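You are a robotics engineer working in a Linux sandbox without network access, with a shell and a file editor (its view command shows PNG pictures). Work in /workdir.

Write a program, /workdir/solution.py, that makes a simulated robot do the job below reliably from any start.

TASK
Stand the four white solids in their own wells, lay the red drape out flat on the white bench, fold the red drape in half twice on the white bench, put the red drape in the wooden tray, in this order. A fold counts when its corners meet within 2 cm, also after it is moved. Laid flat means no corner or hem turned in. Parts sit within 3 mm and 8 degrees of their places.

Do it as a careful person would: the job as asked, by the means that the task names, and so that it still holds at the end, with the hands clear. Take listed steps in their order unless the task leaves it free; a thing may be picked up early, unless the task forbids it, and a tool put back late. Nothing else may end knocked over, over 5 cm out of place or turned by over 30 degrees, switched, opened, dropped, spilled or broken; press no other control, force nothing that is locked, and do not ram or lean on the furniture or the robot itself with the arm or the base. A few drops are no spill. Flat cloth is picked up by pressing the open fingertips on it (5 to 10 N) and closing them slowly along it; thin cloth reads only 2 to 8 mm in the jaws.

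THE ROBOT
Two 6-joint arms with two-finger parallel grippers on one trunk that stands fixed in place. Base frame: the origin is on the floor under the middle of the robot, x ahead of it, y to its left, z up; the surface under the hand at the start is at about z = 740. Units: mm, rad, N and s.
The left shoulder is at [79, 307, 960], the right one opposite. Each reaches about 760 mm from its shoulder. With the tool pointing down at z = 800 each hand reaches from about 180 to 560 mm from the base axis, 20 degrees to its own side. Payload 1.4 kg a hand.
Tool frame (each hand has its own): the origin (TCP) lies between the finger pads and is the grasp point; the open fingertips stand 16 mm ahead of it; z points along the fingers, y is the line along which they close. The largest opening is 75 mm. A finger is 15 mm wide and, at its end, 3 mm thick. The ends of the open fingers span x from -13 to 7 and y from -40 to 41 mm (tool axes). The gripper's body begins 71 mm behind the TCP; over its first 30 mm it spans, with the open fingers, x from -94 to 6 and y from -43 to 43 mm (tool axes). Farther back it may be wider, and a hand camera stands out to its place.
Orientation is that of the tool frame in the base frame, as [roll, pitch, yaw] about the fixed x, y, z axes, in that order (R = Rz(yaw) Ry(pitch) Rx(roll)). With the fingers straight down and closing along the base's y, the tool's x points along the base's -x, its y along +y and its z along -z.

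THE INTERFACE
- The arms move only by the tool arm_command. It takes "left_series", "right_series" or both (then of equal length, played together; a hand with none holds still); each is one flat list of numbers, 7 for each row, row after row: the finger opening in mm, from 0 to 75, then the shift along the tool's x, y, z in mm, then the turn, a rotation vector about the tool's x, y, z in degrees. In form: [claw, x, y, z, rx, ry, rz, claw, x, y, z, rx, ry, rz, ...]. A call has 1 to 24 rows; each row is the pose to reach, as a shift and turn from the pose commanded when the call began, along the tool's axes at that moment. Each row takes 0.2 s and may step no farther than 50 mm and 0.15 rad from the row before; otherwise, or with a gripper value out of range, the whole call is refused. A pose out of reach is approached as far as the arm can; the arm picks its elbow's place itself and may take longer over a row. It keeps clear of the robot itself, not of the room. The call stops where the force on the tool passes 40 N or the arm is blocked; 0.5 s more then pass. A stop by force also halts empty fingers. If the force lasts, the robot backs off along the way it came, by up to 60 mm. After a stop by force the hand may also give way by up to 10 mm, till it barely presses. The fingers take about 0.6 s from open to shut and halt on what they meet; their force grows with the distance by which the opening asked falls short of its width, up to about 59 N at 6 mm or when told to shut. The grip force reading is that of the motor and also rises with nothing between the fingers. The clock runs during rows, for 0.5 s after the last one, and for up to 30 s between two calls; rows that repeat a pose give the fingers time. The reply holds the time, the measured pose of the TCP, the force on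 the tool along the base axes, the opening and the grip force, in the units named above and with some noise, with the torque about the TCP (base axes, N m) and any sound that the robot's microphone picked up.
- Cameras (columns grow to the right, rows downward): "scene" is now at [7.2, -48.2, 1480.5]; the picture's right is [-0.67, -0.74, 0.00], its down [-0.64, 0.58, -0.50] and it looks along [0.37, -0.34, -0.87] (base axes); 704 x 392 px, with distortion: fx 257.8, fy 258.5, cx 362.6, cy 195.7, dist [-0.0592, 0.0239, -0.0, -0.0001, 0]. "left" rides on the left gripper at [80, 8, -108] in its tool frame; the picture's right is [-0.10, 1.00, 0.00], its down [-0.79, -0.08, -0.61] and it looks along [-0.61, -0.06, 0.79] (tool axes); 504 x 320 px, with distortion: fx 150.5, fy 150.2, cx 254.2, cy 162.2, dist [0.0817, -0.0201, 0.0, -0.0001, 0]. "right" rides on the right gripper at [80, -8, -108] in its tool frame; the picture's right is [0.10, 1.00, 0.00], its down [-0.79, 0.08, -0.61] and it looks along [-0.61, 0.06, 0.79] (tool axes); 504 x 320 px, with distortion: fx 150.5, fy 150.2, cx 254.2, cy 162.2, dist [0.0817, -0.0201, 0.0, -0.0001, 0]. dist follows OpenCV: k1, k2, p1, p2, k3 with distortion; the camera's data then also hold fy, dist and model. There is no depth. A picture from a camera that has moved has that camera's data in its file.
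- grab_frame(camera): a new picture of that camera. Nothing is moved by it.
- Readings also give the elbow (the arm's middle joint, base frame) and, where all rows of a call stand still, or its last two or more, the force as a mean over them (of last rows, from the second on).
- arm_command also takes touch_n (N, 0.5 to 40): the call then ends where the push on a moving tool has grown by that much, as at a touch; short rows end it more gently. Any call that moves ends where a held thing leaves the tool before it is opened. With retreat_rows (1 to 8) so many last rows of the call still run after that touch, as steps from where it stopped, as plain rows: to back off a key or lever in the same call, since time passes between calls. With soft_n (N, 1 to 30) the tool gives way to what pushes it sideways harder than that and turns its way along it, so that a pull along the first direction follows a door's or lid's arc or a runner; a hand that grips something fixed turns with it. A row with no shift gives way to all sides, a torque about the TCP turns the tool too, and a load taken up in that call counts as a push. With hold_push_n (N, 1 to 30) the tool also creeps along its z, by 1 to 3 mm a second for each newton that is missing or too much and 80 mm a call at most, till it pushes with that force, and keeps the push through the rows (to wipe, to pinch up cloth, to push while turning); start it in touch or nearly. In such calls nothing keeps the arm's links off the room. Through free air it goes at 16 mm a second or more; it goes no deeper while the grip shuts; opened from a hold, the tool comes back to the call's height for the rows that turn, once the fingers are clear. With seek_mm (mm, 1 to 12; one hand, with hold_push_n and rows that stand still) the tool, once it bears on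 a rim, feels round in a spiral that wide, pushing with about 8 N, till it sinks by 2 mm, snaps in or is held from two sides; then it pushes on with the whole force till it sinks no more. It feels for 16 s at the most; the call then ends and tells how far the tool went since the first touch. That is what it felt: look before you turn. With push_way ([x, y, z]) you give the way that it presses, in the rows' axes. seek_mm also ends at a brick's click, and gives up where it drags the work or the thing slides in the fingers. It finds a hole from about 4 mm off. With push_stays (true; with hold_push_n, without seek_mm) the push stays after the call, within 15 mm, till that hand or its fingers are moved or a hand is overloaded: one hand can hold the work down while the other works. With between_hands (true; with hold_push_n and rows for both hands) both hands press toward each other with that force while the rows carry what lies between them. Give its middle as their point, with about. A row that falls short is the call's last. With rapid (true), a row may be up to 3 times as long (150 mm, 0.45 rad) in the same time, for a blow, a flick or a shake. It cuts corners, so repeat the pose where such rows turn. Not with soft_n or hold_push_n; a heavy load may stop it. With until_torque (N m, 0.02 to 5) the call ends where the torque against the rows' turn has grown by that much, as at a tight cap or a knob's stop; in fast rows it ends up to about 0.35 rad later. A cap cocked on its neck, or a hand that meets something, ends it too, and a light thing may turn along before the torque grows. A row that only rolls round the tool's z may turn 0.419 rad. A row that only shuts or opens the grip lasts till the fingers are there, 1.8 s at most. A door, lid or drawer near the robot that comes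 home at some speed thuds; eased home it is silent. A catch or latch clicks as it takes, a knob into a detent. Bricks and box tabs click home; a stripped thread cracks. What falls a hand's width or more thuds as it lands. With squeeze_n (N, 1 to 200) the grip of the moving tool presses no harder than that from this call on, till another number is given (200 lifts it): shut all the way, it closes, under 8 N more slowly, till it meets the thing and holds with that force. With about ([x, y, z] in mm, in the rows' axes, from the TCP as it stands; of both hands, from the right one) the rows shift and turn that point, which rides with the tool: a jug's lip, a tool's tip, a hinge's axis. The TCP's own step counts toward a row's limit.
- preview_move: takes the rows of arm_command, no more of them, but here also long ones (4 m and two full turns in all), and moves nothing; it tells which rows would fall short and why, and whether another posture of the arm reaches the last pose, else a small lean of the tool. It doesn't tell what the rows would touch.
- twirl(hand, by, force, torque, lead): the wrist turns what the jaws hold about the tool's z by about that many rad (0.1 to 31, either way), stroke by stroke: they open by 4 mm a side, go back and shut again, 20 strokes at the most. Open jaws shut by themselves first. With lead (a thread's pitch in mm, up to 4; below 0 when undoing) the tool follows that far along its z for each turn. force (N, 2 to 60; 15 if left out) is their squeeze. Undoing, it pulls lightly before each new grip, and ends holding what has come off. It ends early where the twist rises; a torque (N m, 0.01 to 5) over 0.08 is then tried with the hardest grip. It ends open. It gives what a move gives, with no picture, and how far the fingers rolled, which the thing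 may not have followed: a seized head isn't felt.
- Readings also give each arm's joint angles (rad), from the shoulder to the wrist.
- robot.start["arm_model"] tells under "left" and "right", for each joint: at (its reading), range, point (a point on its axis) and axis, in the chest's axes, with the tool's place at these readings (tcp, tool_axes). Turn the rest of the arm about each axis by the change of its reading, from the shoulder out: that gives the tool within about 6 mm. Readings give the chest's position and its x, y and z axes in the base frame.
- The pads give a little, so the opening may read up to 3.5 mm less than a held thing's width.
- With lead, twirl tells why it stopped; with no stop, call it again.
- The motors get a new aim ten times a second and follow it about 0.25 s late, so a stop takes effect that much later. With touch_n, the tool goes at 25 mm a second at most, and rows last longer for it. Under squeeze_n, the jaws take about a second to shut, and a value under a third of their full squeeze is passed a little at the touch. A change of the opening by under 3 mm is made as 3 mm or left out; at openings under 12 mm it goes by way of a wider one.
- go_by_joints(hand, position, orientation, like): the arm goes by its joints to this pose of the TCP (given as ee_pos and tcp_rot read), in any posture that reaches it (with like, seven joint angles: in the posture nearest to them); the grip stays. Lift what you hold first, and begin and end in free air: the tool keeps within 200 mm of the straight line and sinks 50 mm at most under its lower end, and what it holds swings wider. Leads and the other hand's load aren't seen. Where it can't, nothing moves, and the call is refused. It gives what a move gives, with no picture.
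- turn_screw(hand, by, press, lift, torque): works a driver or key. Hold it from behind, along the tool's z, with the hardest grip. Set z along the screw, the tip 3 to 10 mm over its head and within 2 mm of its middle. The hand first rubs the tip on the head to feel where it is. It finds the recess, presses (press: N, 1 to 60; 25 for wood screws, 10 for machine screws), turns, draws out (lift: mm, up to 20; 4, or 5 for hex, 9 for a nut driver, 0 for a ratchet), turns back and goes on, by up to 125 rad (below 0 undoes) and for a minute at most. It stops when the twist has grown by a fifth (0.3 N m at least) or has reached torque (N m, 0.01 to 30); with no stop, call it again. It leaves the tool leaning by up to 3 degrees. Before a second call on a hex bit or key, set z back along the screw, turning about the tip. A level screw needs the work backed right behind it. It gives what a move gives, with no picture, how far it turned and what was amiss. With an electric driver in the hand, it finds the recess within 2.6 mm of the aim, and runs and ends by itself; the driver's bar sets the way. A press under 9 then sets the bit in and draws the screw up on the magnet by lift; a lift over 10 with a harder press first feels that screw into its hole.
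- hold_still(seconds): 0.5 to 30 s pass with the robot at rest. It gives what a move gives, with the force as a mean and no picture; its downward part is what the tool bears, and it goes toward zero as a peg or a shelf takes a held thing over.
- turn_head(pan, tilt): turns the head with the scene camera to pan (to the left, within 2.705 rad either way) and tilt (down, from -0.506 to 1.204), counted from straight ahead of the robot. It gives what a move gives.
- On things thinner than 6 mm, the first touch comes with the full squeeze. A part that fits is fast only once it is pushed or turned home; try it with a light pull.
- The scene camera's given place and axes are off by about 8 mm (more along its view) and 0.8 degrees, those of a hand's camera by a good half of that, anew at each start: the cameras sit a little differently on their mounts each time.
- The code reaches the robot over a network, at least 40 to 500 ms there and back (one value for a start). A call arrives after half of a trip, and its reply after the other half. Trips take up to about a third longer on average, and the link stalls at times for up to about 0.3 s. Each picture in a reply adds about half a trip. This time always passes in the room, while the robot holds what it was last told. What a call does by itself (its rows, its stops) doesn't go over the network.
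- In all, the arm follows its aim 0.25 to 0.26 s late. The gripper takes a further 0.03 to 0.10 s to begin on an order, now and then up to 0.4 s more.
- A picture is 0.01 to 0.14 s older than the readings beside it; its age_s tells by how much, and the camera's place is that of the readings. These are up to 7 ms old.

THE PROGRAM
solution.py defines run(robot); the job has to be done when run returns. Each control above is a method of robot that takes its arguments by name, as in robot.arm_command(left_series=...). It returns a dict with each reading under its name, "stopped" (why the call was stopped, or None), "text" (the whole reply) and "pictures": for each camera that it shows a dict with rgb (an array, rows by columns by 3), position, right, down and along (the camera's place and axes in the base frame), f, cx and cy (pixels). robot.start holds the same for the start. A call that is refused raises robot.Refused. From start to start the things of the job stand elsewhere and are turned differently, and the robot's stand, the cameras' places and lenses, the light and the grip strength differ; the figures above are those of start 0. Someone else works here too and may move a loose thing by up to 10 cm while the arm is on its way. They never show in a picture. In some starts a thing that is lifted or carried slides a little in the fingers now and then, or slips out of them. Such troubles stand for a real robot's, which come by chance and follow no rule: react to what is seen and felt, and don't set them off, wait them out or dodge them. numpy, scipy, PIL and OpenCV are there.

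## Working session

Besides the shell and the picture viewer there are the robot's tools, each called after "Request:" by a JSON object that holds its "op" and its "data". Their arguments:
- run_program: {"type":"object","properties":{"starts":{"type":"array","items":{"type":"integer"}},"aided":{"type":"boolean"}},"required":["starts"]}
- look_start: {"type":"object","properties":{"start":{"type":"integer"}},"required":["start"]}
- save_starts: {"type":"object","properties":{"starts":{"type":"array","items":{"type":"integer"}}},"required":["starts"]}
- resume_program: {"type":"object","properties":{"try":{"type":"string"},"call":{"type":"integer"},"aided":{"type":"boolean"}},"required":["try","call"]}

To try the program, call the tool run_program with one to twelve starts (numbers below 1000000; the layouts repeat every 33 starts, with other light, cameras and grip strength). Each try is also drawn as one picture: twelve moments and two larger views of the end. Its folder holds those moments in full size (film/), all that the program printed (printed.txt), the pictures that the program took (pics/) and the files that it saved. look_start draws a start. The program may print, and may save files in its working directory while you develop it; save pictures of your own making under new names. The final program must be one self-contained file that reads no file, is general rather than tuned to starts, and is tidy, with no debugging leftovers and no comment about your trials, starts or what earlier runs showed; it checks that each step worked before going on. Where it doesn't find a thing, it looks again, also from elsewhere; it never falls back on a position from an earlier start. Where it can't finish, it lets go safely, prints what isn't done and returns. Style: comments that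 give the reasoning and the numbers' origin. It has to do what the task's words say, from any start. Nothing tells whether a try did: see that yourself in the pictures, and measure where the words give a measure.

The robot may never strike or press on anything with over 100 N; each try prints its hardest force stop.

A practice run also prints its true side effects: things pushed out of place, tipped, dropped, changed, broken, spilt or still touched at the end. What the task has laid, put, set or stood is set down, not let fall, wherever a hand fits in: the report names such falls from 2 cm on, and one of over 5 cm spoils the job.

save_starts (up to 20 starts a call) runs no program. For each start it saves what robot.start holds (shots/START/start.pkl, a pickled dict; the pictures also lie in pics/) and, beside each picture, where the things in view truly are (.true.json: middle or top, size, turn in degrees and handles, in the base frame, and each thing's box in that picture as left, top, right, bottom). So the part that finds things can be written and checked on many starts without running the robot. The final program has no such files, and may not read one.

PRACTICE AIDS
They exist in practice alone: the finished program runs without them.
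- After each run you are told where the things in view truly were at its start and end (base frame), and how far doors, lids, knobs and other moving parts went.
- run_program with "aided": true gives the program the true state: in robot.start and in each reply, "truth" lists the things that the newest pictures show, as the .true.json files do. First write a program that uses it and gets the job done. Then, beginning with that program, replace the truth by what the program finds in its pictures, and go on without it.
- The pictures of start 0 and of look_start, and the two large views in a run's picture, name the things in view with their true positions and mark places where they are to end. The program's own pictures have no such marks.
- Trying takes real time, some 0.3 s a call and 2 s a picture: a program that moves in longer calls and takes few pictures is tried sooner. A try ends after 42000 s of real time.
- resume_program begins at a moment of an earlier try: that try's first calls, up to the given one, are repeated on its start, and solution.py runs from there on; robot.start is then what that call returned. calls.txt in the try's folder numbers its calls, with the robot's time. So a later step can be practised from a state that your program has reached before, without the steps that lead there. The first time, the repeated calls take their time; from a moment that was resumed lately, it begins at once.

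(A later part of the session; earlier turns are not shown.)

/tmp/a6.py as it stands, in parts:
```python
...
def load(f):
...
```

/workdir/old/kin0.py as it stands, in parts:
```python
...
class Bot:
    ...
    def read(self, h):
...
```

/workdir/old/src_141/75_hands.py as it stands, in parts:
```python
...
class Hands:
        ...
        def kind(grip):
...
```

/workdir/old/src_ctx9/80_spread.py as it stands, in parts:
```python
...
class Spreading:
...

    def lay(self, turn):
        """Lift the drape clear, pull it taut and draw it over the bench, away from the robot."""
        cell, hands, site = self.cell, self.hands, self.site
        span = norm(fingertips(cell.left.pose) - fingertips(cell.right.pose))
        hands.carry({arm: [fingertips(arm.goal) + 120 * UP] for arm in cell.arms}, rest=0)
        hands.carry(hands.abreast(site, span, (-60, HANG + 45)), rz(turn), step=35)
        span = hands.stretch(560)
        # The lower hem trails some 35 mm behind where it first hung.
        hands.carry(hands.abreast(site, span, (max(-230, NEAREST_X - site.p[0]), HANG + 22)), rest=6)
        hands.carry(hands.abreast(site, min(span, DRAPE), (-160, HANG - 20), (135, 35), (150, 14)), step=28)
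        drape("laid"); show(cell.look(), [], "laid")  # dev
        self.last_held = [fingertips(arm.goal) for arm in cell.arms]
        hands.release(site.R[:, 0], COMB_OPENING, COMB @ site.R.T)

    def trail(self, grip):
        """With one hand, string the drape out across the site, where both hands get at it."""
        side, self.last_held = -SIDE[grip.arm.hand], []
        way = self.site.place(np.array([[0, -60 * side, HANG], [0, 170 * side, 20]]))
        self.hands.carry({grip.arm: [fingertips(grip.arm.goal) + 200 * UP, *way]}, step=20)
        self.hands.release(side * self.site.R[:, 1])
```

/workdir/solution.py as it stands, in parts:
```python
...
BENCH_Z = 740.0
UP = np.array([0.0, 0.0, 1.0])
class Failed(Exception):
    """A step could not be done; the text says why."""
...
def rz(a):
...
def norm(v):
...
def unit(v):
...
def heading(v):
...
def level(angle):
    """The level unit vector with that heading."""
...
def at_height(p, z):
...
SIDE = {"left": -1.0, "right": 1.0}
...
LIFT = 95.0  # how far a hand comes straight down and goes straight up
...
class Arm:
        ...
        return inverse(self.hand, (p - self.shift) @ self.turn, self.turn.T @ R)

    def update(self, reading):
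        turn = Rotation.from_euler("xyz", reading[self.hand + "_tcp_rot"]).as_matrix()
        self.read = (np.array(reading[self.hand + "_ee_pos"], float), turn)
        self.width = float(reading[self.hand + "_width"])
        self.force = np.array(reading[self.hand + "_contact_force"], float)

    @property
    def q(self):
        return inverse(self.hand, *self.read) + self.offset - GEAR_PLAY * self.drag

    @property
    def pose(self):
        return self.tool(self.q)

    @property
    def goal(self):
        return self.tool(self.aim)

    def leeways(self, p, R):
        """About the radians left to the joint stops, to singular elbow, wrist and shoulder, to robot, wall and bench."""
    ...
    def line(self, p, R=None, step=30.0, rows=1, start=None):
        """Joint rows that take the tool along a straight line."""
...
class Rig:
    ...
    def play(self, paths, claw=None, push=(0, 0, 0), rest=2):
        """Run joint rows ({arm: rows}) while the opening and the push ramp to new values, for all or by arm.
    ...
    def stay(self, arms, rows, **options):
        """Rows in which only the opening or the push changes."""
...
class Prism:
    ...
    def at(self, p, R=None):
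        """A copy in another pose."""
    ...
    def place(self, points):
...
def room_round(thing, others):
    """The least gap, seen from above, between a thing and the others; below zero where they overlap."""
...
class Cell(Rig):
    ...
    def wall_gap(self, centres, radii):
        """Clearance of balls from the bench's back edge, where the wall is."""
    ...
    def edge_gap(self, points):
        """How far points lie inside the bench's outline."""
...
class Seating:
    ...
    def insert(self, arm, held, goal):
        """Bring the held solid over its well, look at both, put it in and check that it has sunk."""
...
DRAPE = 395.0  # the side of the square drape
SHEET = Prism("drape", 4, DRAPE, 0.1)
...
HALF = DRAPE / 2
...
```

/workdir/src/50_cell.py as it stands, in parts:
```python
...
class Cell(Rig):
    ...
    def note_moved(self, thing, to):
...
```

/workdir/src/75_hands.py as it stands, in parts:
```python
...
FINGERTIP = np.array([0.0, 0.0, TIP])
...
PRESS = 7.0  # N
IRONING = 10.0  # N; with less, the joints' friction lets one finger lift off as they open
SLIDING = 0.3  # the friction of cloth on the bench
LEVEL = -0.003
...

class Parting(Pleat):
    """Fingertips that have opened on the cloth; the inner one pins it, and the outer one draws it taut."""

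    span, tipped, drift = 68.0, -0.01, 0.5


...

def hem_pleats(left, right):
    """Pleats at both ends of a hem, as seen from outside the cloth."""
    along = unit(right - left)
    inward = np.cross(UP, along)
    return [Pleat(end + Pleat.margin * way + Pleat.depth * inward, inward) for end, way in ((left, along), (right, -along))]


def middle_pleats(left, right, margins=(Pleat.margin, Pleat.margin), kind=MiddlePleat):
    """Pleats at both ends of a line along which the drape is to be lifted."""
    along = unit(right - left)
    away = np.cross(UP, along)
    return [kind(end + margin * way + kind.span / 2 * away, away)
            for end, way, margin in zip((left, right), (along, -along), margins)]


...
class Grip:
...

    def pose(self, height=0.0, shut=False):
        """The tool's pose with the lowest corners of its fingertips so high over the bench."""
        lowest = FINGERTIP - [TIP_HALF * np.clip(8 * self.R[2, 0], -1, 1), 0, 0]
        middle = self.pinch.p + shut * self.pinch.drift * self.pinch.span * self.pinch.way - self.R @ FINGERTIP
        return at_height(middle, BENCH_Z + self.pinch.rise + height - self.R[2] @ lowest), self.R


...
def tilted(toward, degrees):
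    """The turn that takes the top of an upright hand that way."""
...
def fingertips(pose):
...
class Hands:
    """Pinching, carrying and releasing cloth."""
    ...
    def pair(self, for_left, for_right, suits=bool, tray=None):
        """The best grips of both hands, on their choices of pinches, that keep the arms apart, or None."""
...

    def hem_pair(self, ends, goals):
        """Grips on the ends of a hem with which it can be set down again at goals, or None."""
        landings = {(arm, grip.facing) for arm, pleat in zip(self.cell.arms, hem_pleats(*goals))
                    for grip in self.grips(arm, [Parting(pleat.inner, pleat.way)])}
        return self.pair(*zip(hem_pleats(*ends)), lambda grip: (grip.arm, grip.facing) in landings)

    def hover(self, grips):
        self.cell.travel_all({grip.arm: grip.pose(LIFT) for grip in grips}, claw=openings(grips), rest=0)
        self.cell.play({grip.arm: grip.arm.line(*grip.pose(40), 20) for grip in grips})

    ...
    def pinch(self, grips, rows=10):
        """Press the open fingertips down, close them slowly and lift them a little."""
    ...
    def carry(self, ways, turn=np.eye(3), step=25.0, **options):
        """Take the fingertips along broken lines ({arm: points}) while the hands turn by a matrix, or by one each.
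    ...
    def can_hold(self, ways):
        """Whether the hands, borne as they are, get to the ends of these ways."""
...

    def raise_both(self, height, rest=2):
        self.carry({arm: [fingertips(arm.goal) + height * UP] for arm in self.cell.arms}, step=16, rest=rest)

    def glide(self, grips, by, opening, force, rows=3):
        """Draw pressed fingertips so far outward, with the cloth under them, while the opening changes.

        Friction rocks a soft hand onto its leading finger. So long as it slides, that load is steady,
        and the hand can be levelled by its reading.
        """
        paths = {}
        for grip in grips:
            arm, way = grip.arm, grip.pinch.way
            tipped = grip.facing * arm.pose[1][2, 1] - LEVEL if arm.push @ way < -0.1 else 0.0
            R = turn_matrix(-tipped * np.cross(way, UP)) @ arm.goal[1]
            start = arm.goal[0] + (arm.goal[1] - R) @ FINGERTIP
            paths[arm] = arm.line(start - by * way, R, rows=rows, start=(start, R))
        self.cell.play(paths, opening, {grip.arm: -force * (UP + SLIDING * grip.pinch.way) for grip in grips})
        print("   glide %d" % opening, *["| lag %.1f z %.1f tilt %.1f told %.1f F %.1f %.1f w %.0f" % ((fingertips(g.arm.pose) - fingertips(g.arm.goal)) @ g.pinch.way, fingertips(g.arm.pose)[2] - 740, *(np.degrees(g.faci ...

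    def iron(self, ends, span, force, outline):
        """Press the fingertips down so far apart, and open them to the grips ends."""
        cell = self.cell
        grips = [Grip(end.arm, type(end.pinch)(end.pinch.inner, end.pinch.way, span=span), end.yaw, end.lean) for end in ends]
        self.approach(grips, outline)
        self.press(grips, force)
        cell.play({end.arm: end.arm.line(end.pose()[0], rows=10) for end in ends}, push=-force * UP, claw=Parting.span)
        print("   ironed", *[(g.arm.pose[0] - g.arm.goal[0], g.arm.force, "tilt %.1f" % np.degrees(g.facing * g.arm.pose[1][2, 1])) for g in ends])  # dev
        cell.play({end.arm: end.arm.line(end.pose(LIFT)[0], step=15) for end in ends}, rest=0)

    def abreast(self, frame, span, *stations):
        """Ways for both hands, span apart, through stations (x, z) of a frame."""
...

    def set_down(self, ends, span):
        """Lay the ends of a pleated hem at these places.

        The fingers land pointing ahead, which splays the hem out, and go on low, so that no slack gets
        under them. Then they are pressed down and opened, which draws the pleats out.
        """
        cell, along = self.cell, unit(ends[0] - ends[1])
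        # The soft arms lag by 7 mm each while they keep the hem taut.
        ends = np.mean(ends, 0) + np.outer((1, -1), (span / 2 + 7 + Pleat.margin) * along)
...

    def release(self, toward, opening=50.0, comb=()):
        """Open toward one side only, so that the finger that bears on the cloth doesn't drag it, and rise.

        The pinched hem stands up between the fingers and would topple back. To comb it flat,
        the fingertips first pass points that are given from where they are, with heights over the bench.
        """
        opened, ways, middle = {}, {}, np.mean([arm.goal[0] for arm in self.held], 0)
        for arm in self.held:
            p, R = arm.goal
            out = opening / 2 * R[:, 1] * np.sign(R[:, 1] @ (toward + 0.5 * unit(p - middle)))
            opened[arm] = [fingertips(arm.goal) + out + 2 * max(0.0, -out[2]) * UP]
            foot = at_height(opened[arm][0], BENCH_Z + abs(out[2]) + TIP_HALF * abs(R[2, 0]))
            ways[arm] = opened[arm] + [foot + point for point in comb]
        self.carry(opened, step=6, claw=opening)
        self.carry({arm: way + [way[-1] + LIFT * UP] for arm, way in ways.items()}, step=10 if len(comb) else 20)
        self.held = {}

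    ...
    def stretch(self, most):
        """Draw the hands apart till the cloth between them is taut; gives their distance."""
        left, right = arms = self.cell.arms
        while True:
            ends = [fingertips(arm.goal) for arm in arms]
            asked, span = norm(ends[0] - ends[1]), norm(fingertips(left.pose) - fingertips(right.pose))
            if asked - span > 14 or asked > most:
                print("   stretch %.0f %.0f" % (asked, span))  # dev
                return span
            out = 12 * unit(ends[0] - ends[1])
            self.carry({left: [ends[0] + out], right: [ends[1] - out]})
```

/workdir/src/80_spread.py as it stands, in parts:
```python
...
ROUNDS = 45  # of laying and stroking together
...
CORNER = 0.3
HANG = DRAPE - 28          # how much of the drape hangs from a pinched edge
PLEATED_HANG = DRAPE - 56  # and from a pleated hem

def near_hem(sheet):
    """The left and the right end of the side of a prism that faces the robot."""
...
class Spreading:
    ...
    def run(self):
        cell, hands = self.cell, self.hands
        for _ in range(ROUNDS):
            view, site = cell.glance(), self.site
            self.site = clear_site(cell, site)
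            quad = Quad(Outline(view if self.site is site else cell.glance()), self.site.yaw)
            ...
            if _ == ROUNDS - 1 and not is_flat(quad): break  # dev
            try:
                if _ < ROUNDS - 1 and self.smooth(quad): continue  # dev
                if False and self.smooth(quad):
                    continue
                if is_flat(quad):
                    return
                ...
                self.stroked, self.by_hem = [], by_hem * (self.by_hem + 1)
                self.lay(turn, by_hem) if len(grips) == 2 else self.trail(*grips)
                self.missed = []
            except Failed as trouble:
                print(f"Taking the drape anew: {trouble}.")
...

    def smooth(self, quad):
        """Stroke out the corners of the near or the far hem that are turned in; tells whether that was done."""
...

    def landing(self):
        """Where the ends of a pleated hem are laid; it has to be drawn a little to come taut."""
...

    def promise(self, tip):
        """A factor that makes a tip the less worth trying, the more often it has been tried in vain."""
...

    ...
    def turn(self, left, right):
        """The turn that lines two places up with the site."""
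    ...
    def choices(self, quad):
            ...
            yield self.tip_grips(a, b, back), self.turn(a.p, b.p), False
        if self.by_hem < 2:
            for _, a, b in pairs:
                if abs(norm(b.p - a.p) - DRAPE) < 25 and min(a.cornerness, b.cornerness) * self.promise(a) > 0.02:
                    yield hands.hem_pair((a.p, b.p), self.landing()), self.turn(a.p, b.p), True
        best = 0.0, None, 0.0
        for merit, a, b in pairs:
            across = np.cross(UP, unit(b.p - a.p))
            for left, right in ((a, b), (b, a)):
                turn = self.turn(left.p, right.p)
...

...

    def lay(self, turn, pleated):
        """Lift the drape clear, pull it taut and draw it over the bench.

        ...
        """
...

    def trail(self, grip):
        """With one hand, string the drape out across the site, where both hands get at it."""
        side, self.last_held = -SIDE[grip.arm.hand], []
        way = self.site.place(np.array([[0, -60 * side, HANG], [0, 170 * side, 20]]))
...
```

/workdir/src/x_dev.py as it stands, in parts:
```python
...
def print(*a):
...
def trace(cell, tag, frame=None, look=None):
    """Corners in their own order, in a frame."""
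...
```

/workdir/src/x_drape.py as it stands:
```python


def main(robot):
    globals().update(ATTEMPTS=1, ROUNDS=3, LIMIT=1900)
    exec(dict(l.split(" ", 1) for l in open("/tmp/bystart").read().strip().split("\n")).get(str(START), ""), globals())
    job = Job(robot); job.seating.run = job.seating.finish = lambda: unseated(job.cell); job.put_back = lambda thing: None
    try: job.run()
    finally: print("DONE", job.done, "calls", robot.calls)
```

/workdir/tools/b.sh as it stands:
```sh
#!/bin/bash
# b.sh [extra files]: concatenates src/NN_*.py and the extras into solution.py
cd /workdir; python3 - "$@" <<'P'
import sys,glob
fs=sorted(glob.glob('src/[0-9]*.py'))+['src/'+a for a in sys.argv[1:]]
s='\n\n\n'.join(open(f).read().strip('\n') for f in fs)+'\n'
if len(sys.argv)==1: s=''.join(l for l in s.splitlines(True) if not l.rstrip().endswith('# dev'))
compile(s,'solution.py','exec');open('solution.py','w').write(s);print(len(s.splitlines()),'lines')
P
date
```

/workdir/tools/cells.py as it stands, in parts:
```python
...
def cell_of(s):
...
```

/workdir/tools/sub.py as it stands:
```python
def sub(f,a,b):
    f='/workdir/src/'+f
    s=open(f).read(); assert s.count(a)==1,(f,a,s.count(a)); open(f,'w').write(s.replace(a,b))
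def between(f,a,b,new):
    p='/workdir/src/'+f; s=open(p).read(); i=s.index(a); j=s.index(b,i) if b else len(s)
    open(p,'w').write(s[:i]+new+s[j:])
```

```bash
cd /workdir; cut -c1-200 runs/146_start11/log.txt; ls runs/146_start11 | grep jpg
```

```text
VARIANT run="145_start11",call=69,do="e",again=2
   refind holder 0.85 vs truth [-3.6  5.1  2.4] tilt 0/0
   refind tray 0.91 None
   quad [521.  163.2] len [238.5 389.3 195.1 369. ] blunt [ 1.5  2.1  2.7 -0.2] waves [3.5 4.1 2.8 6.3] area 0.526
   offset [ 1.1 -1.8]
   offset [ 3.8 -0.9]
   agreement 1.00 left [455.7 306.2] [48.  0.] 0.43 Diag
   agreement 0.99 right [469.7  17.1] [138. -20.] 0.36 Diag
   touch [-2.3  0.8  0.1] [ 2.8 -0.1  6.4]
   pressed left [-2.7  1.1 -1.6] [4.4 1.4 8.2]
   pressed right [ 1.6 -0.5  3.8] [4.6 6.4 7.7]
   shut left [-9.1  5.7 -1.5] [-6.8  1.7  8.9]
   shut right [-2.  -4.1  4.1] [-7.2 -7.2 10.2]
   widths [0, 1.8] call 82
   touch [-3.7 -0.4  0.1]
   pressed left [-4.  -0.1 -1.7] [-0.2  0.2  6.7]
   shut left [-9.8  6.3 -1.4] [-7.9  1.6 10.1]
   widths [1.5] call 89
   lack 0.00 [ 36. -48.   0.  22. -30.  -3.]
   lack 0.00 [ 32. -47.   4.  22. -29.  -3.]
   lack 0.00 [ 28. -46.   8.  21. -28.  -3.]
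   lack 0.00 [ 25. -45.  10.  21. -27.  -3.]
   stretch 365 339
run up 270
   lack 0.01 [  2. -60.  39.  34. -62.  -8.]
T hangR x 286,299,299,263 y 121,215,-145,-139 z 345,44,12,349 top 382 tip 270,163,373 w1.5 tip 267,-167,370 w1.8 
T setR x -155,178,218,-155 y 186,228,-153,-176 z 1,1,6,1 top 32 tip -136,162,4 w1.5 tip -132,-166,7 w1.8 
T openR x -203,175,189,-201 y 194,208,-175,-203 z 1,1,6,1 top 8 tip -172,166,4 w40.0 tip -167,-173,7 w39.8 
   tauten 17 (array([-5.8, -4.2, -1.6]), array([-3.7, -6.6,  7.9])) (array([-0.1, -1.5,  0.9]), array([2.2, 7. , 3.3]))
   refind holder 0.85 vs truth [-3.6  5.1  2.4] tilt 0/0
   refind tray 0.91 vs truth [0.1 0.7 3.3] tilt 0/0
   quad [436.5 199.6] len [381.3 393.3 385.8 384.8] blunt [0.9 4.9 0.3 3.8] waves [2.8 1.9 5.4 8.8] area 0.973
RESULT flat [381. 383. 387. 386.] z [1. 1. 6. 1.] top 7.0 open 0.96 call 115 real 610
   refind holder 0.85 vs truth [-3.6  5.2  2.4] tilt 0/0
   refind tray 0.91 vs truth [0.1 0.7 3.3] tilt 0/0
   quad [436.3 199.6] len [381.1 393.1 386.  384.6] blunt [0.5 4.8 0.3 3.8] waves [2.9 1.8 5.4 8.9] area 0.973
   offset [ 1.9 -2.6]
   offset [3.  0.2]
   agreement 0.99 left [303.3 351.2] [42.  5.] 0.43 Diag
   agreement 0.98 right [285.9  58.5] [-48.  -5.] 0.39 Diag
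   touch [-6.9 -2.4 -0.1] [0.  3.7 4.9]
   pressed left [-7.2 -2.5 -1.7] [2.7 1.  2.1]
   pressed right [0.4 3.1 3.1] [2.2 2.1 7.3]
   shut left [-12.3   1.4  -1.5] [-5.3  1.1  9. ]
   shut right [-4.   2.3  3.3] [-6.  -4.7  9.2]
   widths [1.5, 1.8] call 128
   lack 0.01 [ 38. -49.  -7.   3. -18.   8.]
   lack 0.00 [ 31. -47.   0.   2. -16.   6.]
   lack 0.00 [ 26. -46.   5.   2. -14.   6.]
   stretch 346 319
run up 270
   lack 0.01 [ -4. -62.  35.  -4. -64. -21.]
T hangR x 284,308,292,278 y 127,172,-187,-142 z 357,30,38,334 top 380 tip 270,157,371 w1.5 tip 268,-155,378 w1.8 
T setR x -135,206,208,-149 y 117,195,-187,-186 z 1,1,6,7 top 24 tip -134,154,2 w1.5 tip -131,-152,5 w1.8 
T openR x -180,156,185,-198 y 137,226,-159,-198 z 0,1,5,9 top 10 tip -174,159,5 w39.5 tip -163,-162,5 w39.0 
   tauten 39 (array([-7.9, -3.5, -2.6]), array([-4.3, -9.6,  7. ])) (array([-0.1, -6.4,  0.2]), array([3.1, 5.1, 6.6]))
   refind holder 0.84 vs truth [-3.6  5.1  2.4] tilt 0/0
   refind tray 0.91 vs truth [0.  0.9 3.3] tilt 0/0
   quad [419.3 192.4] len [381.3 384.  389.  381.8] blunt [ 0.4 22.1  0.1  3.6] waves [12.   1.6  3.9  5.5] area 0.966
RESULT flat [371. 380. 389. 346.] z [1. 1. 6. 1.] top 15.0 open 0.96 call 153 real 843
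real 843 cpu 6
dbg_075_over.jpg
dbg_096_hangS.jpg
dbg_097_hangL.jpg
dbg_098_hangR.jpg
dbg_103_setS.jpg
dbg_104_setL.jpg
dbg_105_setR.jpg
dbg_107_openS.jpg
dbg_108_openL.jpg
dbg_109_openR.jpg
dbg_115_spread.jpg
dbg_121_over.jpg
dbg_134_hangS.jpg
dbg_135_hangL.jpg
dbg_136_hangR.jpg
dbg_141_setS.jpg
dbg_142_setL.jpg
dbg_143_setR.jpg
dbg_145_openS.jpg
dbg_146_openL.jpg
dbg_147_openR.jpg
dbg_153_spread.jpg
```

```bash
cd /workdir; d=runs/146_start11; python3 tools/mont.py v/a.png 4 0.42 $d/dbg_096_hangS.jpg $d/dbg_097_hangL.jpg $d/dbg_104_setL.jpg $d/dbg_105_setR.jpg $d/dbg_108_openL.jpg $d/dbg_109_openR.jpg $d/dbg_115_spread.jpg $d/dbg_134_hangS.jpg $d/dbg_135_hangL.jpg $d/dbg_142_setL.jpg $d/dbg_146_openL.jpg $d/dbg_153_spread.jpg
```

```text
(no output)
```

View /workdir/v/a.png

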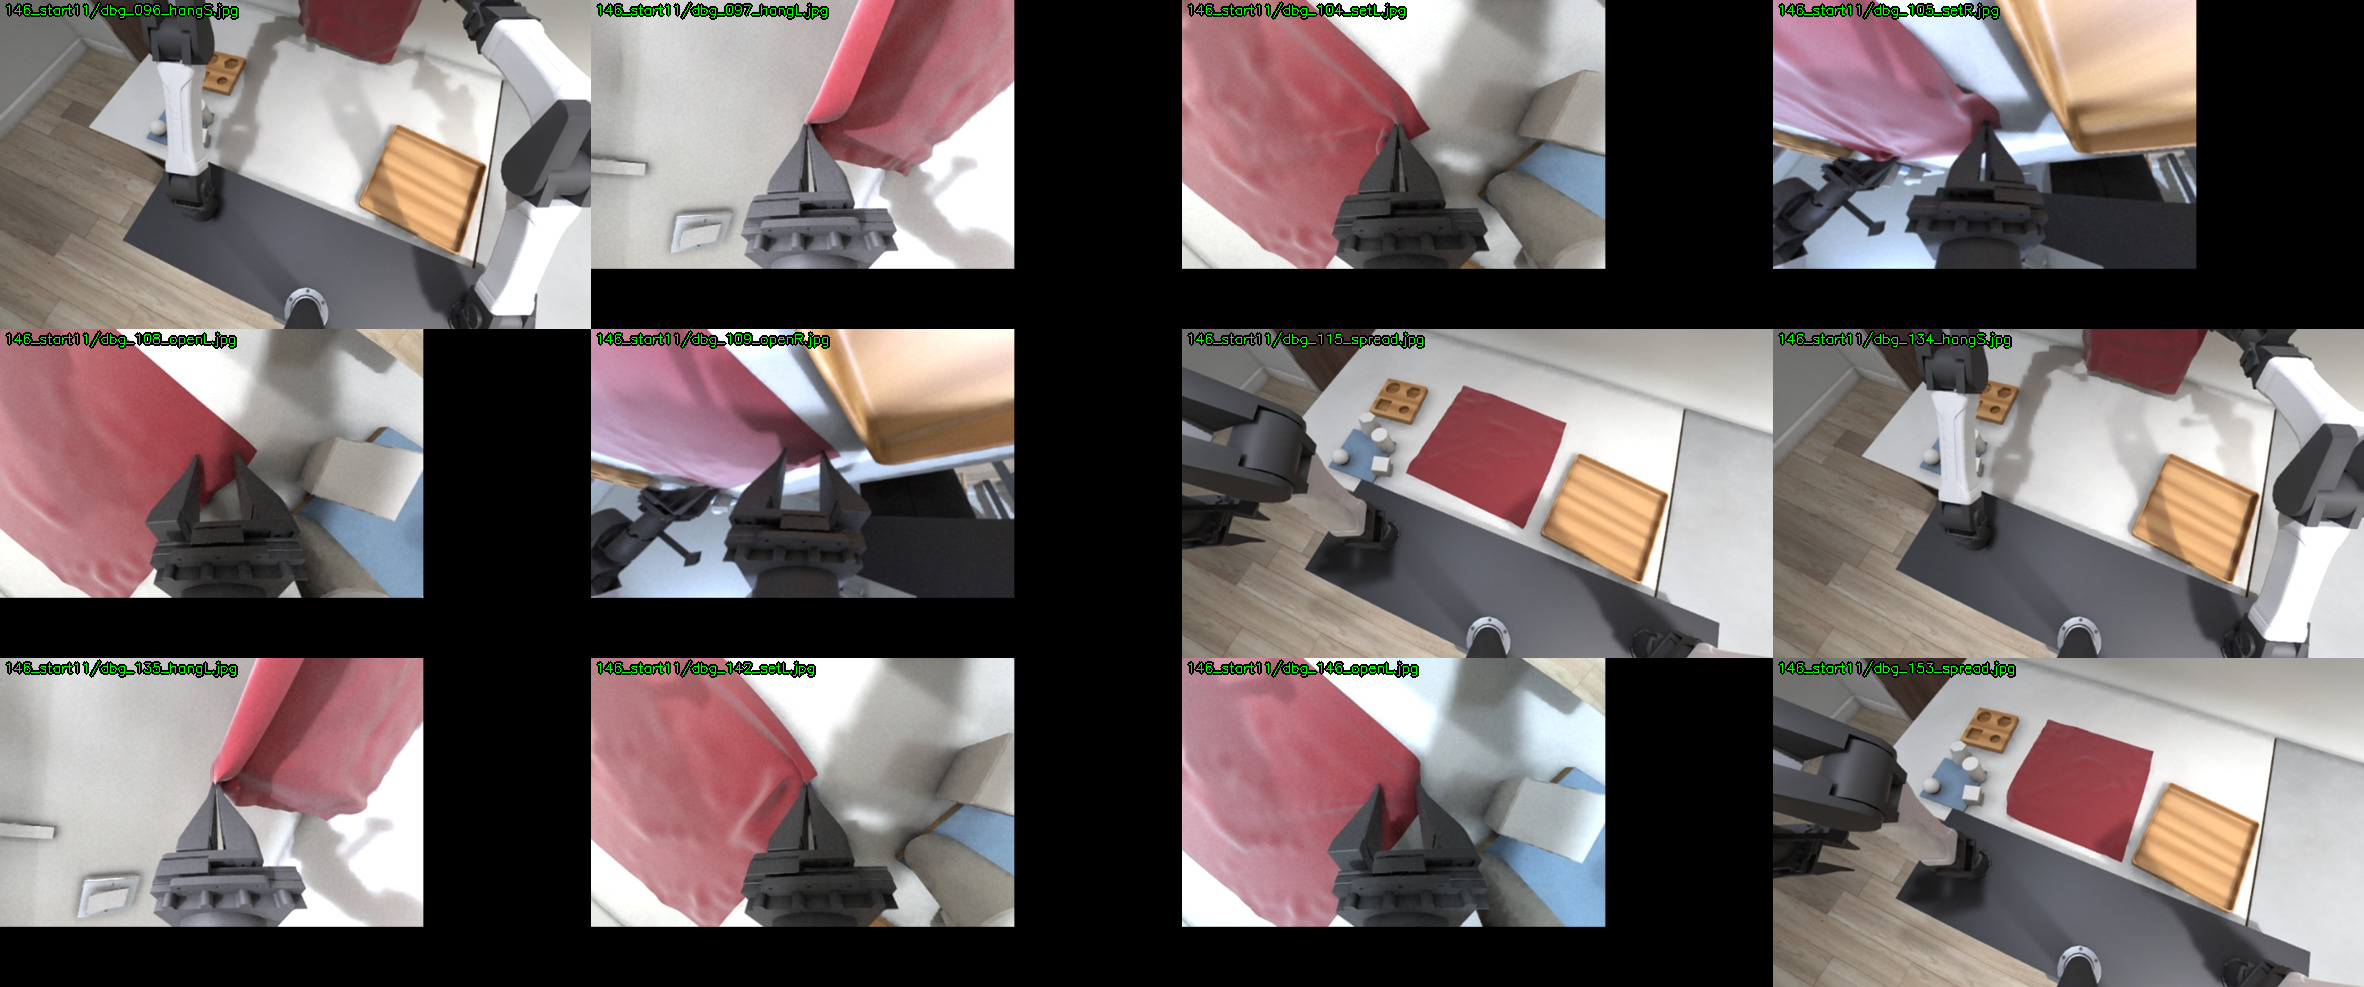

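```bash
cd /workdir && cp -r src old/src_146 && cat > /tmp/e.py <<'EOF'
import sys; sys.path.insert(0,'tools')
from sub import *
between("75_hands.py", "def hem_pleats", "def middle_pleats", '''def diagonal_pleat(corner, hems, kind=DiagonalPleat):
    """A pleat whose crest cuts a corner off, given the ways of the two hems from there."""
    way = unit(hems[0] + hems[1])
    return kind(corner + (kind.margin + kind.span) * way, way)


def hem_ways(left, right):
    """The ways of the two hems from either end of a third, as seen from outside the cloth."""
    along = unit(right - left)
    return [(way, np.cross(UP, along)) for way in (along, -along)]


''')
sub("75_hands.py", '''class Parting(Pleat):''', '''class DiagonalPleat(Pleat):
    """A pleat across a corner; two of them are opened by pulling the corners apart."""

    span, margin = 58.0, 28.0


class Toe(DiagonalPleat):
    """The fingers of such a pleat when it is open again; only the outer one bears on the cloth."""

    tipped, drift = 0.12, 0.0
    rise = DiagonalPleat.span / 2 * np.sin(tipped)


class Parting(Pleat):''')
between("75_hands.py", "    def hem_pair", "    def hover", '''    def toes(self, ends):
        """The fingers on the ends of a hem that has been set down."""
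        return [[diagonal_pleat(end, hems, Toe)] for end, hems in zip(ends, hem_ways(*ends))]

    def hem_pair(self, pleats, goals):
        """Grips on the ends of a hem with which it can be set down again at goals, or None."""
        landings = [grip for arm, toes in zip(self.cell.arms, self.toes(goals)) for grip in self.grips(arm, toes)]
        return self.pair(*zip(pleats), lambda grip: any(grip.turns_into(landing) for landing in landings))

''')
sub("75_hands.py", '''    def pose(self, height=0.0, shut=False):''', '''    def turns_into(self, other):
        """Whether the hand gets from this grip to another with the same finger inside, by the short way round."""
        return (self.arm, self.facing) == (other.arm, other.facing) and abs(self.yaw - other.yaw) < 2.2

    def pose(self, height=0.0, shut=False):''')
between("75_hands.py", "    def glide", "    def iron", "")
between("75_hands.py", "    def set_down", "    def release", '''    def landing(self, ends):
        """The grips in which the hands that hold a hem leave its ends at these places."""
        grips = self.pair(*self.toes(ends), lambda grip: self.held[grip.arm].turns_into(grip))
        if not grips:
            raise Failed("the hem cannot be set down there")
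        return grips

    def turns_to(self, bearings):
        return {arm: R @ self.bearing[arm].T for arm, R in bearings.items()}

    def set_down(self, grips, span):
        """Bring the pleated corners down from the far side, press on their flaps and draw them apart.

        The fingers land pointing outward while they close in a little, which splays the flaps out.
        """
        cell, inner = self.cell, np.array([grip.pinch.inner for grip in grips])
        along = unit(inner[0] - inner[1])
        frame = SHEET.at(inner.mean(0), rz(heading(along) - np.pi / 2))
        splayed = {grip.arm: tilted(grip.pinch.way, 35) @ grip.R for grip in grips}
        self.carry(self.abreast(frame, span, (62, 52)), self.turns_to(splayed), step=20, rest=0)
        self.carry(self.abreast(frame, span, (42, 34)), step=12, rest=0)
        self.carry(self.abreast(frame, span - 20, (40, 8)), step=8, rest=0)
        places = self.abreast(frame, span - 20, (36, -1))
        cell.play({grip.arm: grip.arm.line(places[grip.arm][0] - grip.R @ FINGERTIP, grip.R, step=25) for grip in grips})
        cell.stay(cell.arms, 2, push=-PRESS * UP, rest=0)
        trace(cell, "set", frame, False)  # dev
        self.held, places = {}, self.abreast(frame, span + 6, (0, -1))
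        outward = dict(zip(cell.arms, (along, -along)))
        pushes = {grip.arm: -PRESS * (UP + 0.4 * grip.pinch.way) for grip in grips}
        cell.play({grip.arm: grip.arm.line(places[grip.arm][0] - grip.R @ FINGERTIP, step=9) for grip in grips},
                  push=pushes, rest=0)
        # The flaps go as far out as the pleats were long, and then some, for the soft arms lag.
        cell.play({grip.arm: grip.arm.line(grip.arm.goal[0] + grip.pinch.rise * UP - Toe.span / 2 * grip.pinch.way, rows=9)
                   for grip in grips}, Toe.span, pushes, rest=0)
        trace(cell, "opened", frame, False)  # dev
        was = norm(cell.left.pose[0] - cell.right.pose[0])  # dev
        cell.play({arm: arm.line(arm.goal[0] + 8 * way, rows=3) for arm, way in outward.items()},
                  push={arm: PRESS * (0.5 * way - UP) for arm, way in outward.items()})
        print("   tauten %.0f" % (norm(cell.left.pose[0] - cell.right.pose[0]) - was), *[(arm.pose[0] - arm.goal[0], arm.force) for arm in cell.arms])  # dev
        cell.play({arm: arm.line(arm.goal[0] - 4 * way, rows=2) for arm, way in outward.items()}, push=-3 * UP, rest=0)
        cell.play({arm: arm.line(arm.goal[0] + LIFT * UP, step=15) for arm in cell.arms}, rest=0)

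''')
between("75_hands.py", "SLIDING = ", "EMPTY =", "")
between("80_spread.py", "    def landing(self)", "    def promise", "")
between("80_spread.py", "        if self.by_hem < 2:", "        best = 0.0", '''        if self.by_hem < 2:
            for _, a, b in pairs:
                lack = abs(norm(b.p - a.p) - DRAPE + 8)
                if min(a.cornerness, b.cornerness) * self.promise(a) > (0.02 if lack < 25 else CORNER if lack < 130 else 1):
                    pleats = [diagonal_pleat(tip.p, hems if lack < 25 else tip.hems)
                              for tip, hems in zip((a, b), hem_ways(a.p, b.p))]
                    yield hands.hem_pair(pleats, near_hem(self.site)), self.turn(a.p, b.p), True
''')
between("80_spread.py", "    def lay(self", "    def trail", '''    def lay(self, turn):
        """Lift the drape clear, pull it taut and draw it away over the bench, so that its free corners come to lie near."""
        cell, hands, site = self.cell, self.hands, self.site
        hands.raise_both(120, rest=0)
        hands.carry(hands.abreast(site, hands.span, (-40, HANG + 45)), rz(turn), step=35)
        span = hands.stretch(560)
        hands.carry(hands.abreast(site, span, (-190, HANG + 22)), rest=4)
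        hands.carry(hands.abreast(site, min(span, DRAPE), (-130, HANG - 20), (115, 45), (130, 25)), step=28)
        hands.release(site.R[:, 0])

    def lay_by_hem(self):
        """The same toward the robot, so that it lands with the same face up and the pleats can be opened again."""
        hands, site = self.hands, self.site
        grips = hands.landing(near_hem(site))
        # The cloth hangs flat from fingers that close square to it and point along its diagonals.
        hanging = {grip.arm: tilted(side * site.R[:, 1], 45) @ rz(side * np.pi / 4) @ grip.R
                   for grip, side in zip(grips, (1, -1))}
        hands.raise_both(120, rest=0)
        hands.carry(hands.abreast(site, hands.span, (40, PLEATED_HANG + 45)), hands.turns_to(hanging), step=35)
        span = hands.stretch(520)
        hands.carry(hands.abreast(site, span, (self.run_up(span), PLEATED_HANG + 22)), rest=4)
        trace(self.cell, "hang", site, False)  # dev
        hands.set_down(grips, span)

    def run_up(self, span):
        """How far out on the site a hem can be held up; the longer the way back, the tauter the drape lands."""
        cell, site = self.cell, self.site
        for x in range(310, 210, -20):
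            sheet = site.at(site.place((x - HALF) * level(0)))
            corners = sheet.place(sheet.corners)
            room = min(cell.edge_gap(corners).min(), cell.wall_gap(corners, 0) - 30, room_round(sheet, [cell.holder]))
            print("   run up", x, "room %.0f" % room)  # dev
            if room > 0 and self.hands.can_hold(self.hands.abreast(site, span, (x, PLEATED_HANG + 22))):
                return x
        return 210

''')
sub("80_spread.py", '''                self.lay(turn, by_hem) if len(grips) == 2 else self.trail(*grips)
                self.missed = []
''', '''                if by_hem:
                    self.lay_by_hem()
                elif len(grips) == 2:
                    self.lay(turn)
                else:
                    self.trail(*grips)
                self.missed = []
                self.last_held = [at_height(fingertips(grip.arm.goal), BENCH_Z) for grip in grips] * (len(grips) == 2)
''')
sub("80_spread.py", "        side, self.last_held = -SIDE[grip.arm.hand], []", "        side = -SIDE[grip.arm.hand]")
sub("80_spread.py", "PLEATED_HANG = DRAPE - 56", "PLEATED_HANG = DRAPE - 48")
sub("80_spread.py", '''                if _ < ROUNDS - 1 and self.smooth(quad): continue  # dev
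''', '')
sub("75_hands.py", '''    def raise_both(self''', '''    @property
    def span(self):
        """How far the fingertips of the two hands are apart."""
        return norm(fingertips(self.cell.left.pose) - fingertips(self.cell.right.pose))

    def raise_both(self''')
sub("75_hands.py", "norm(ends[0] - ends[1]), norm(fingertips(left.pose) - fingertips(right.pose))", "norm(ends[0] - ends[1]), self.span")
sub("x_drape.py", "ROUNDS=3", "ROUNDS=6")
EOF
python3 /tmp/e.py && tools/b.sh x_dev.py x_drape.py && grep -n "hem_pleats\|landing()" solution.py tools/*.py | head; cat tools/check_sites.py | head -40
```

```text
3189 lines
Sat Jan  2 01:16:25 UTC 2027
tools/check_iron.py:15:    g=h.pair(*([Parting(p.inner,p.way)] for p in hem_pleats(*(near_hem(site)-10*site.R[:,0]))))
exec(open('/workdir/tools/cells.py').read())
import builtins
def print(*a): pass
def keep(*a,**k): pass
SITES=pickle.load(open('/workdir/tools/sites.pkl','rb')); ims=[]
class Q:
    def __init__(s,sh): s.p=sh.p; s.corners=sh.place(sh.corners[:4]); sd=np.roll(s.corners,-1,0)-s.corners; s.out=np.cross(unit(sd),UP); s.middles=s.corners+sd/2
for s in map(int,sys.argv[1:]):
    t=time.time(); c=cell_of(s); h=Hands(c); msg=[s]; extra=[]
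    for a in c.arms: a.wall = c.bench.R[:, 0], c.bench.R[:, 0] @ c.bench.p + c.bench.across / 2
    try:
        site=SHEET.at(*SITES[s][:2]); home=c.tray.at(c.tray.p); hh=c.holder.at(c.holder.p)
        for k,g in zip((c.holder,c.tray),SITES[s][2]): c.note_moved(k,k.at(*g))
        f=Folding(h,site); state=[site]; f.quad=lambda yaw: Q(state[-1]); f.halve=lambda yaw,goal,hang: state.append(goal.at(goal.p-18*goal.R[:,0])); f.turn=lambda q,g: state.append(g)
        def gather(quad,margin):
            if not h.pair(*zip(middle_pleats(*quad.middles[::2], (Pleat.margin, margin)))): msg.append('NOGATHER')
        f.gather=gather; f.first(); yaw=f.second()
        extra+=list(zip(state,[(0,0,255),(0,160,0),(160,160,0),(200,0,200)])); msg+=[]
        pk=state[-1]; c.heap=Prism("drape",4,.85*HALF,65.,top=65.).at(at_height(pk.p,772),pk.R)
        tray,hol,b=Stowing(h,yaw).plan(pk); msg+=['holder',(hol.p-c.holder.p)[:2].round(),'%.2f'%c.shift_plan(c.holder,hol)[0]]; c.note_moved(c.holder,hol); msg+=['room %.0f'%room_round(b,[c.holder])]; g=h.slide_plan(pk.p,b.p,b.yaw-pk.yaw); msg+=['tray',tray.p[:2].round(),round(np.degrees(b.yaw)),g[0].arm.hand]; extra+=[(tray,(0,200,200)),(b,(200,100,0))]
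        c.note_moved(c.tray,tray); c.heap=c.heap.at(at_height(tray.p,772)); msg+=['back %.2f'%c.shift_plan(c.tray,home)[0],'%.2f'%c.shift_plan(c.holder,hh)[0]]
    except Failed as e: msg.append(e)
    ims.append(plan_picture(c,extra))
    builtins.print(*msg,'%.0fs'%(time.time()-t),flush=True)
ims+=[ims[0]*0]*(-len(ims)%3)
cv2.imwrite('/workdir/v/a%s.png'%sys.argv[1],np.vstack([np.hstack(ims[i:i+3]) for i in range(0,len(ims),3)]))
```

```bash
cd /workdir && cat > /tmp/e.py <<'EOF'
import sys; sys.path.insert(0,'tools')
from sub import *
between("75_hands.py", "        places = self.abreast(frame, span - 20, (36, -1))", "        trace(cell, \"opened\"", '''        self.held, outward = {}, dict(zip(cell.arms, (along, -along)))
        pushes = {grip.arm: -PRESS * (UP + 0.4 * grip.pinch.way) for grip in grips}

        def slide(apart, station, **options):
            places = self.abreast(frame, apart, station)
            return {grip.arm: grip.arm.line(places[grip.arm][0] - grip.R @ FINGERTIP, grip.R, **options) for grip in grips}

        cell.play(slide(span - 20, (36, -1), step=25))
        cell.stay(cell.arms, 2, push=-PRESS * UP, rest=0)
        trace(cell, "set", frame, False)  # dev
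        cell.play(slide(span, (0, -1), step=9), push=pushes, rest=0)
        cell.play(slide(span + 14, (-20, Toe.rise - 1), rows=9), Toe.span, pushes, rest=0)
''')
EOF
python3 /tmp/e.py && tools/b.sh x_dev.py x_drape.py; sed -i 's/act=.iron. if/act="iron" if/' tools/seq.py; cat > /tmp/c.py <<'EOF'
exec(open('/workdir/tools/cells.py').read())
import builtins
def print(*a): pass
SITES=pickle.load(open('/workdir/tools/sites.pkl','rb'))
for s in range(33):
    try: c=cell_of(s)
    except Exception as e: builtins.print(s,'no',e); continue
    h=Hands(c)
    for a in c.arms: a.wall = c.bench.R[:, 0], c.bench.R[:, 0] @ c.bench.p + c.bench.across / 2
    if s not in SITES: continue
    site=SHEET.at(*SITES[s][:2])
    for k,g in zip((c.holder,c.tray),SITES[s][2]): c.note_moved(k,k.at(*g))
    g=h.pair(*h.toes(near_hem(site)))
    builtins.print(s,site.p[:2],round(np.degrees(site.yaw)),g and [(np.degrees([x.yaw,x.lean]).round().tolist(),round(x.merit,2)) for x in g])
EOF
python3 /tmp/c.py
```

```text
3189 lines
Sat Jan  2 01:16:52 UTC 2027
0 [ 410. -250.] 5 [([50.0, -25.0], np.float64(0.33)), ([-40.0, -15.0], np.float64(0.42))]
1 [430. 150.] -5 [([40.0, -5.0], np.float64(0.43)), ([-50.0, -15.0], np.float64(0.37))]
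2 [430. 180.] -5 [([40.0, -5.0], np.float64(0.43)), ([-50.0, -15.0], np.float64(0.37))]
3 [420.  90.] 0 [([45.0, -15.0], np.float64(0.4)), ([-45.0, -15.0], np.float64(0.38))]
4 [ 440. -320.] 15 None
5 [440.  70.] -5 [([40.0, 0.0], np.float64(0.42)), ([-50.0, -10.0], np.float64(0.39))]
6 [420.  80.] 0 [([45.0, -15.0], np.float64(0.4)), ([-45.0, -15.0], np.float64(0.38))]
7 [ 410. -250.] 5 [([50.0, -25.0], np.float64(0.33)), ([-40.0, -15.0], np.float64(0.42))]
8 [430. 150.] -5 [([40.0, -5.0], np.float64(0.43)), ([-50.0, -15.0], np.float64(0.37))]
9 [420.  90.] 0 [([45.0, -15.0], np.float64(0.4)), ([-45.0, -15.0], np.float64(0.38))]
10 [430. 140.] -5 [([40.0, -5.0], np.float64(0.43)), ([-50.0, -15.0], np.float64(0.37))]
11 [430. 170.] -5 [([40.0, -5.0], np.float64(0.43)), ([-50.0, -15.0], np.float64(0.37))]
12 [ 440. -310.] 15 None
13 [440. 130.] -5 [([40.0, 0.0], np.float64(0.43)), ([-50.0, -10.0], np.float64(0.39))]
14 [420.  60.] 0 [([45.0, -15.0], np.float64(0.39)), ([-45.0, -15.0], np.float64(0.38))]
15 [440.  90.] -5 [([40.0, 0.0], np.float64(0.42)), ([-50.0, -10.0], np.float64(0.39))]
16 [ 400. -280.] 0 [([45.0, -20.0], np.float64(0.36)), ([-45.0, -20.0], np.float64(0.41))]
17 [430. 150.] -5 [([40.0, -5.0], np.float64(0.43)), ([-50.0, -15.0], np.float64(0.37))]
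18 [420. 120.] 0 [([45.0, -15.0], np.float64(0.4)), ([-45.0, -15.0], np.float64(0.38))]
19 [420. 130.] 0 [([45.0, -15.0], np.float64(0.4)), ([-45.0, -15.0], np.float64(0.38))]
20 [ 410. -290.] 5 [([50.0, -25.0], np.float64(0.33)), ([-40.0, -15.0], np.float64(0.43))]
21 [420. 140.] 0 [([45.0, -15.0], np.float64(0.41)), ([-45.0, -15.0], np.float64(0.38))]
22 [450.  60.] -5 [([40.0, 0.0], np.float64(0.42)), ([-50.0, -5.0], np.float64(0.4))]
23 [440. 110.] -5 [([40.0, 0.0], np.float64(0.43)), ([-50.0, -10.0], np.float64(0.39))]
24 [ 440. -320.] 15 None
25 [430. 180.] -5 [([40.0, -5.0], np.float64(0.43)), ([-50.0, -15.0], np.float64(0.37))]
26 [420. 110.] 0 [([45.0, -15.0], np.float64(0.4)), ([-45.0, -15.0], np.float64(0.38))]
27 [430. 180.] -5 [([40.0, -5.0], np.float64(0.43)), ([-50.0, -15.0], np.float64(0.37))]
28 [430. 180.] -5 [([40.0, -5.0], np.float64(0.43)), ([-50.0, -15.0], np.float64(0.37))]
29 [420. 110.] 0 [([45.0, -15.0], np.float64(0.4)), ([-45.0, -15.0], np.float64(0.38))]
30 [ 420. -280.] 10 [([55.0, -30.0], np.float64(0.3)), ([-35.0, -5.0], np.float64(0.45))]
31 [430.  60.] -5 [([40.0, -5.0], np.float64(0.42)), ([-50.0, -15.0], np.float64(0.38))]
32 [430.  50.] -5 [([40.0, -5.0], np.float64(0.42)), ([-50.0, -15.0], np.float64(0.38))]
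```

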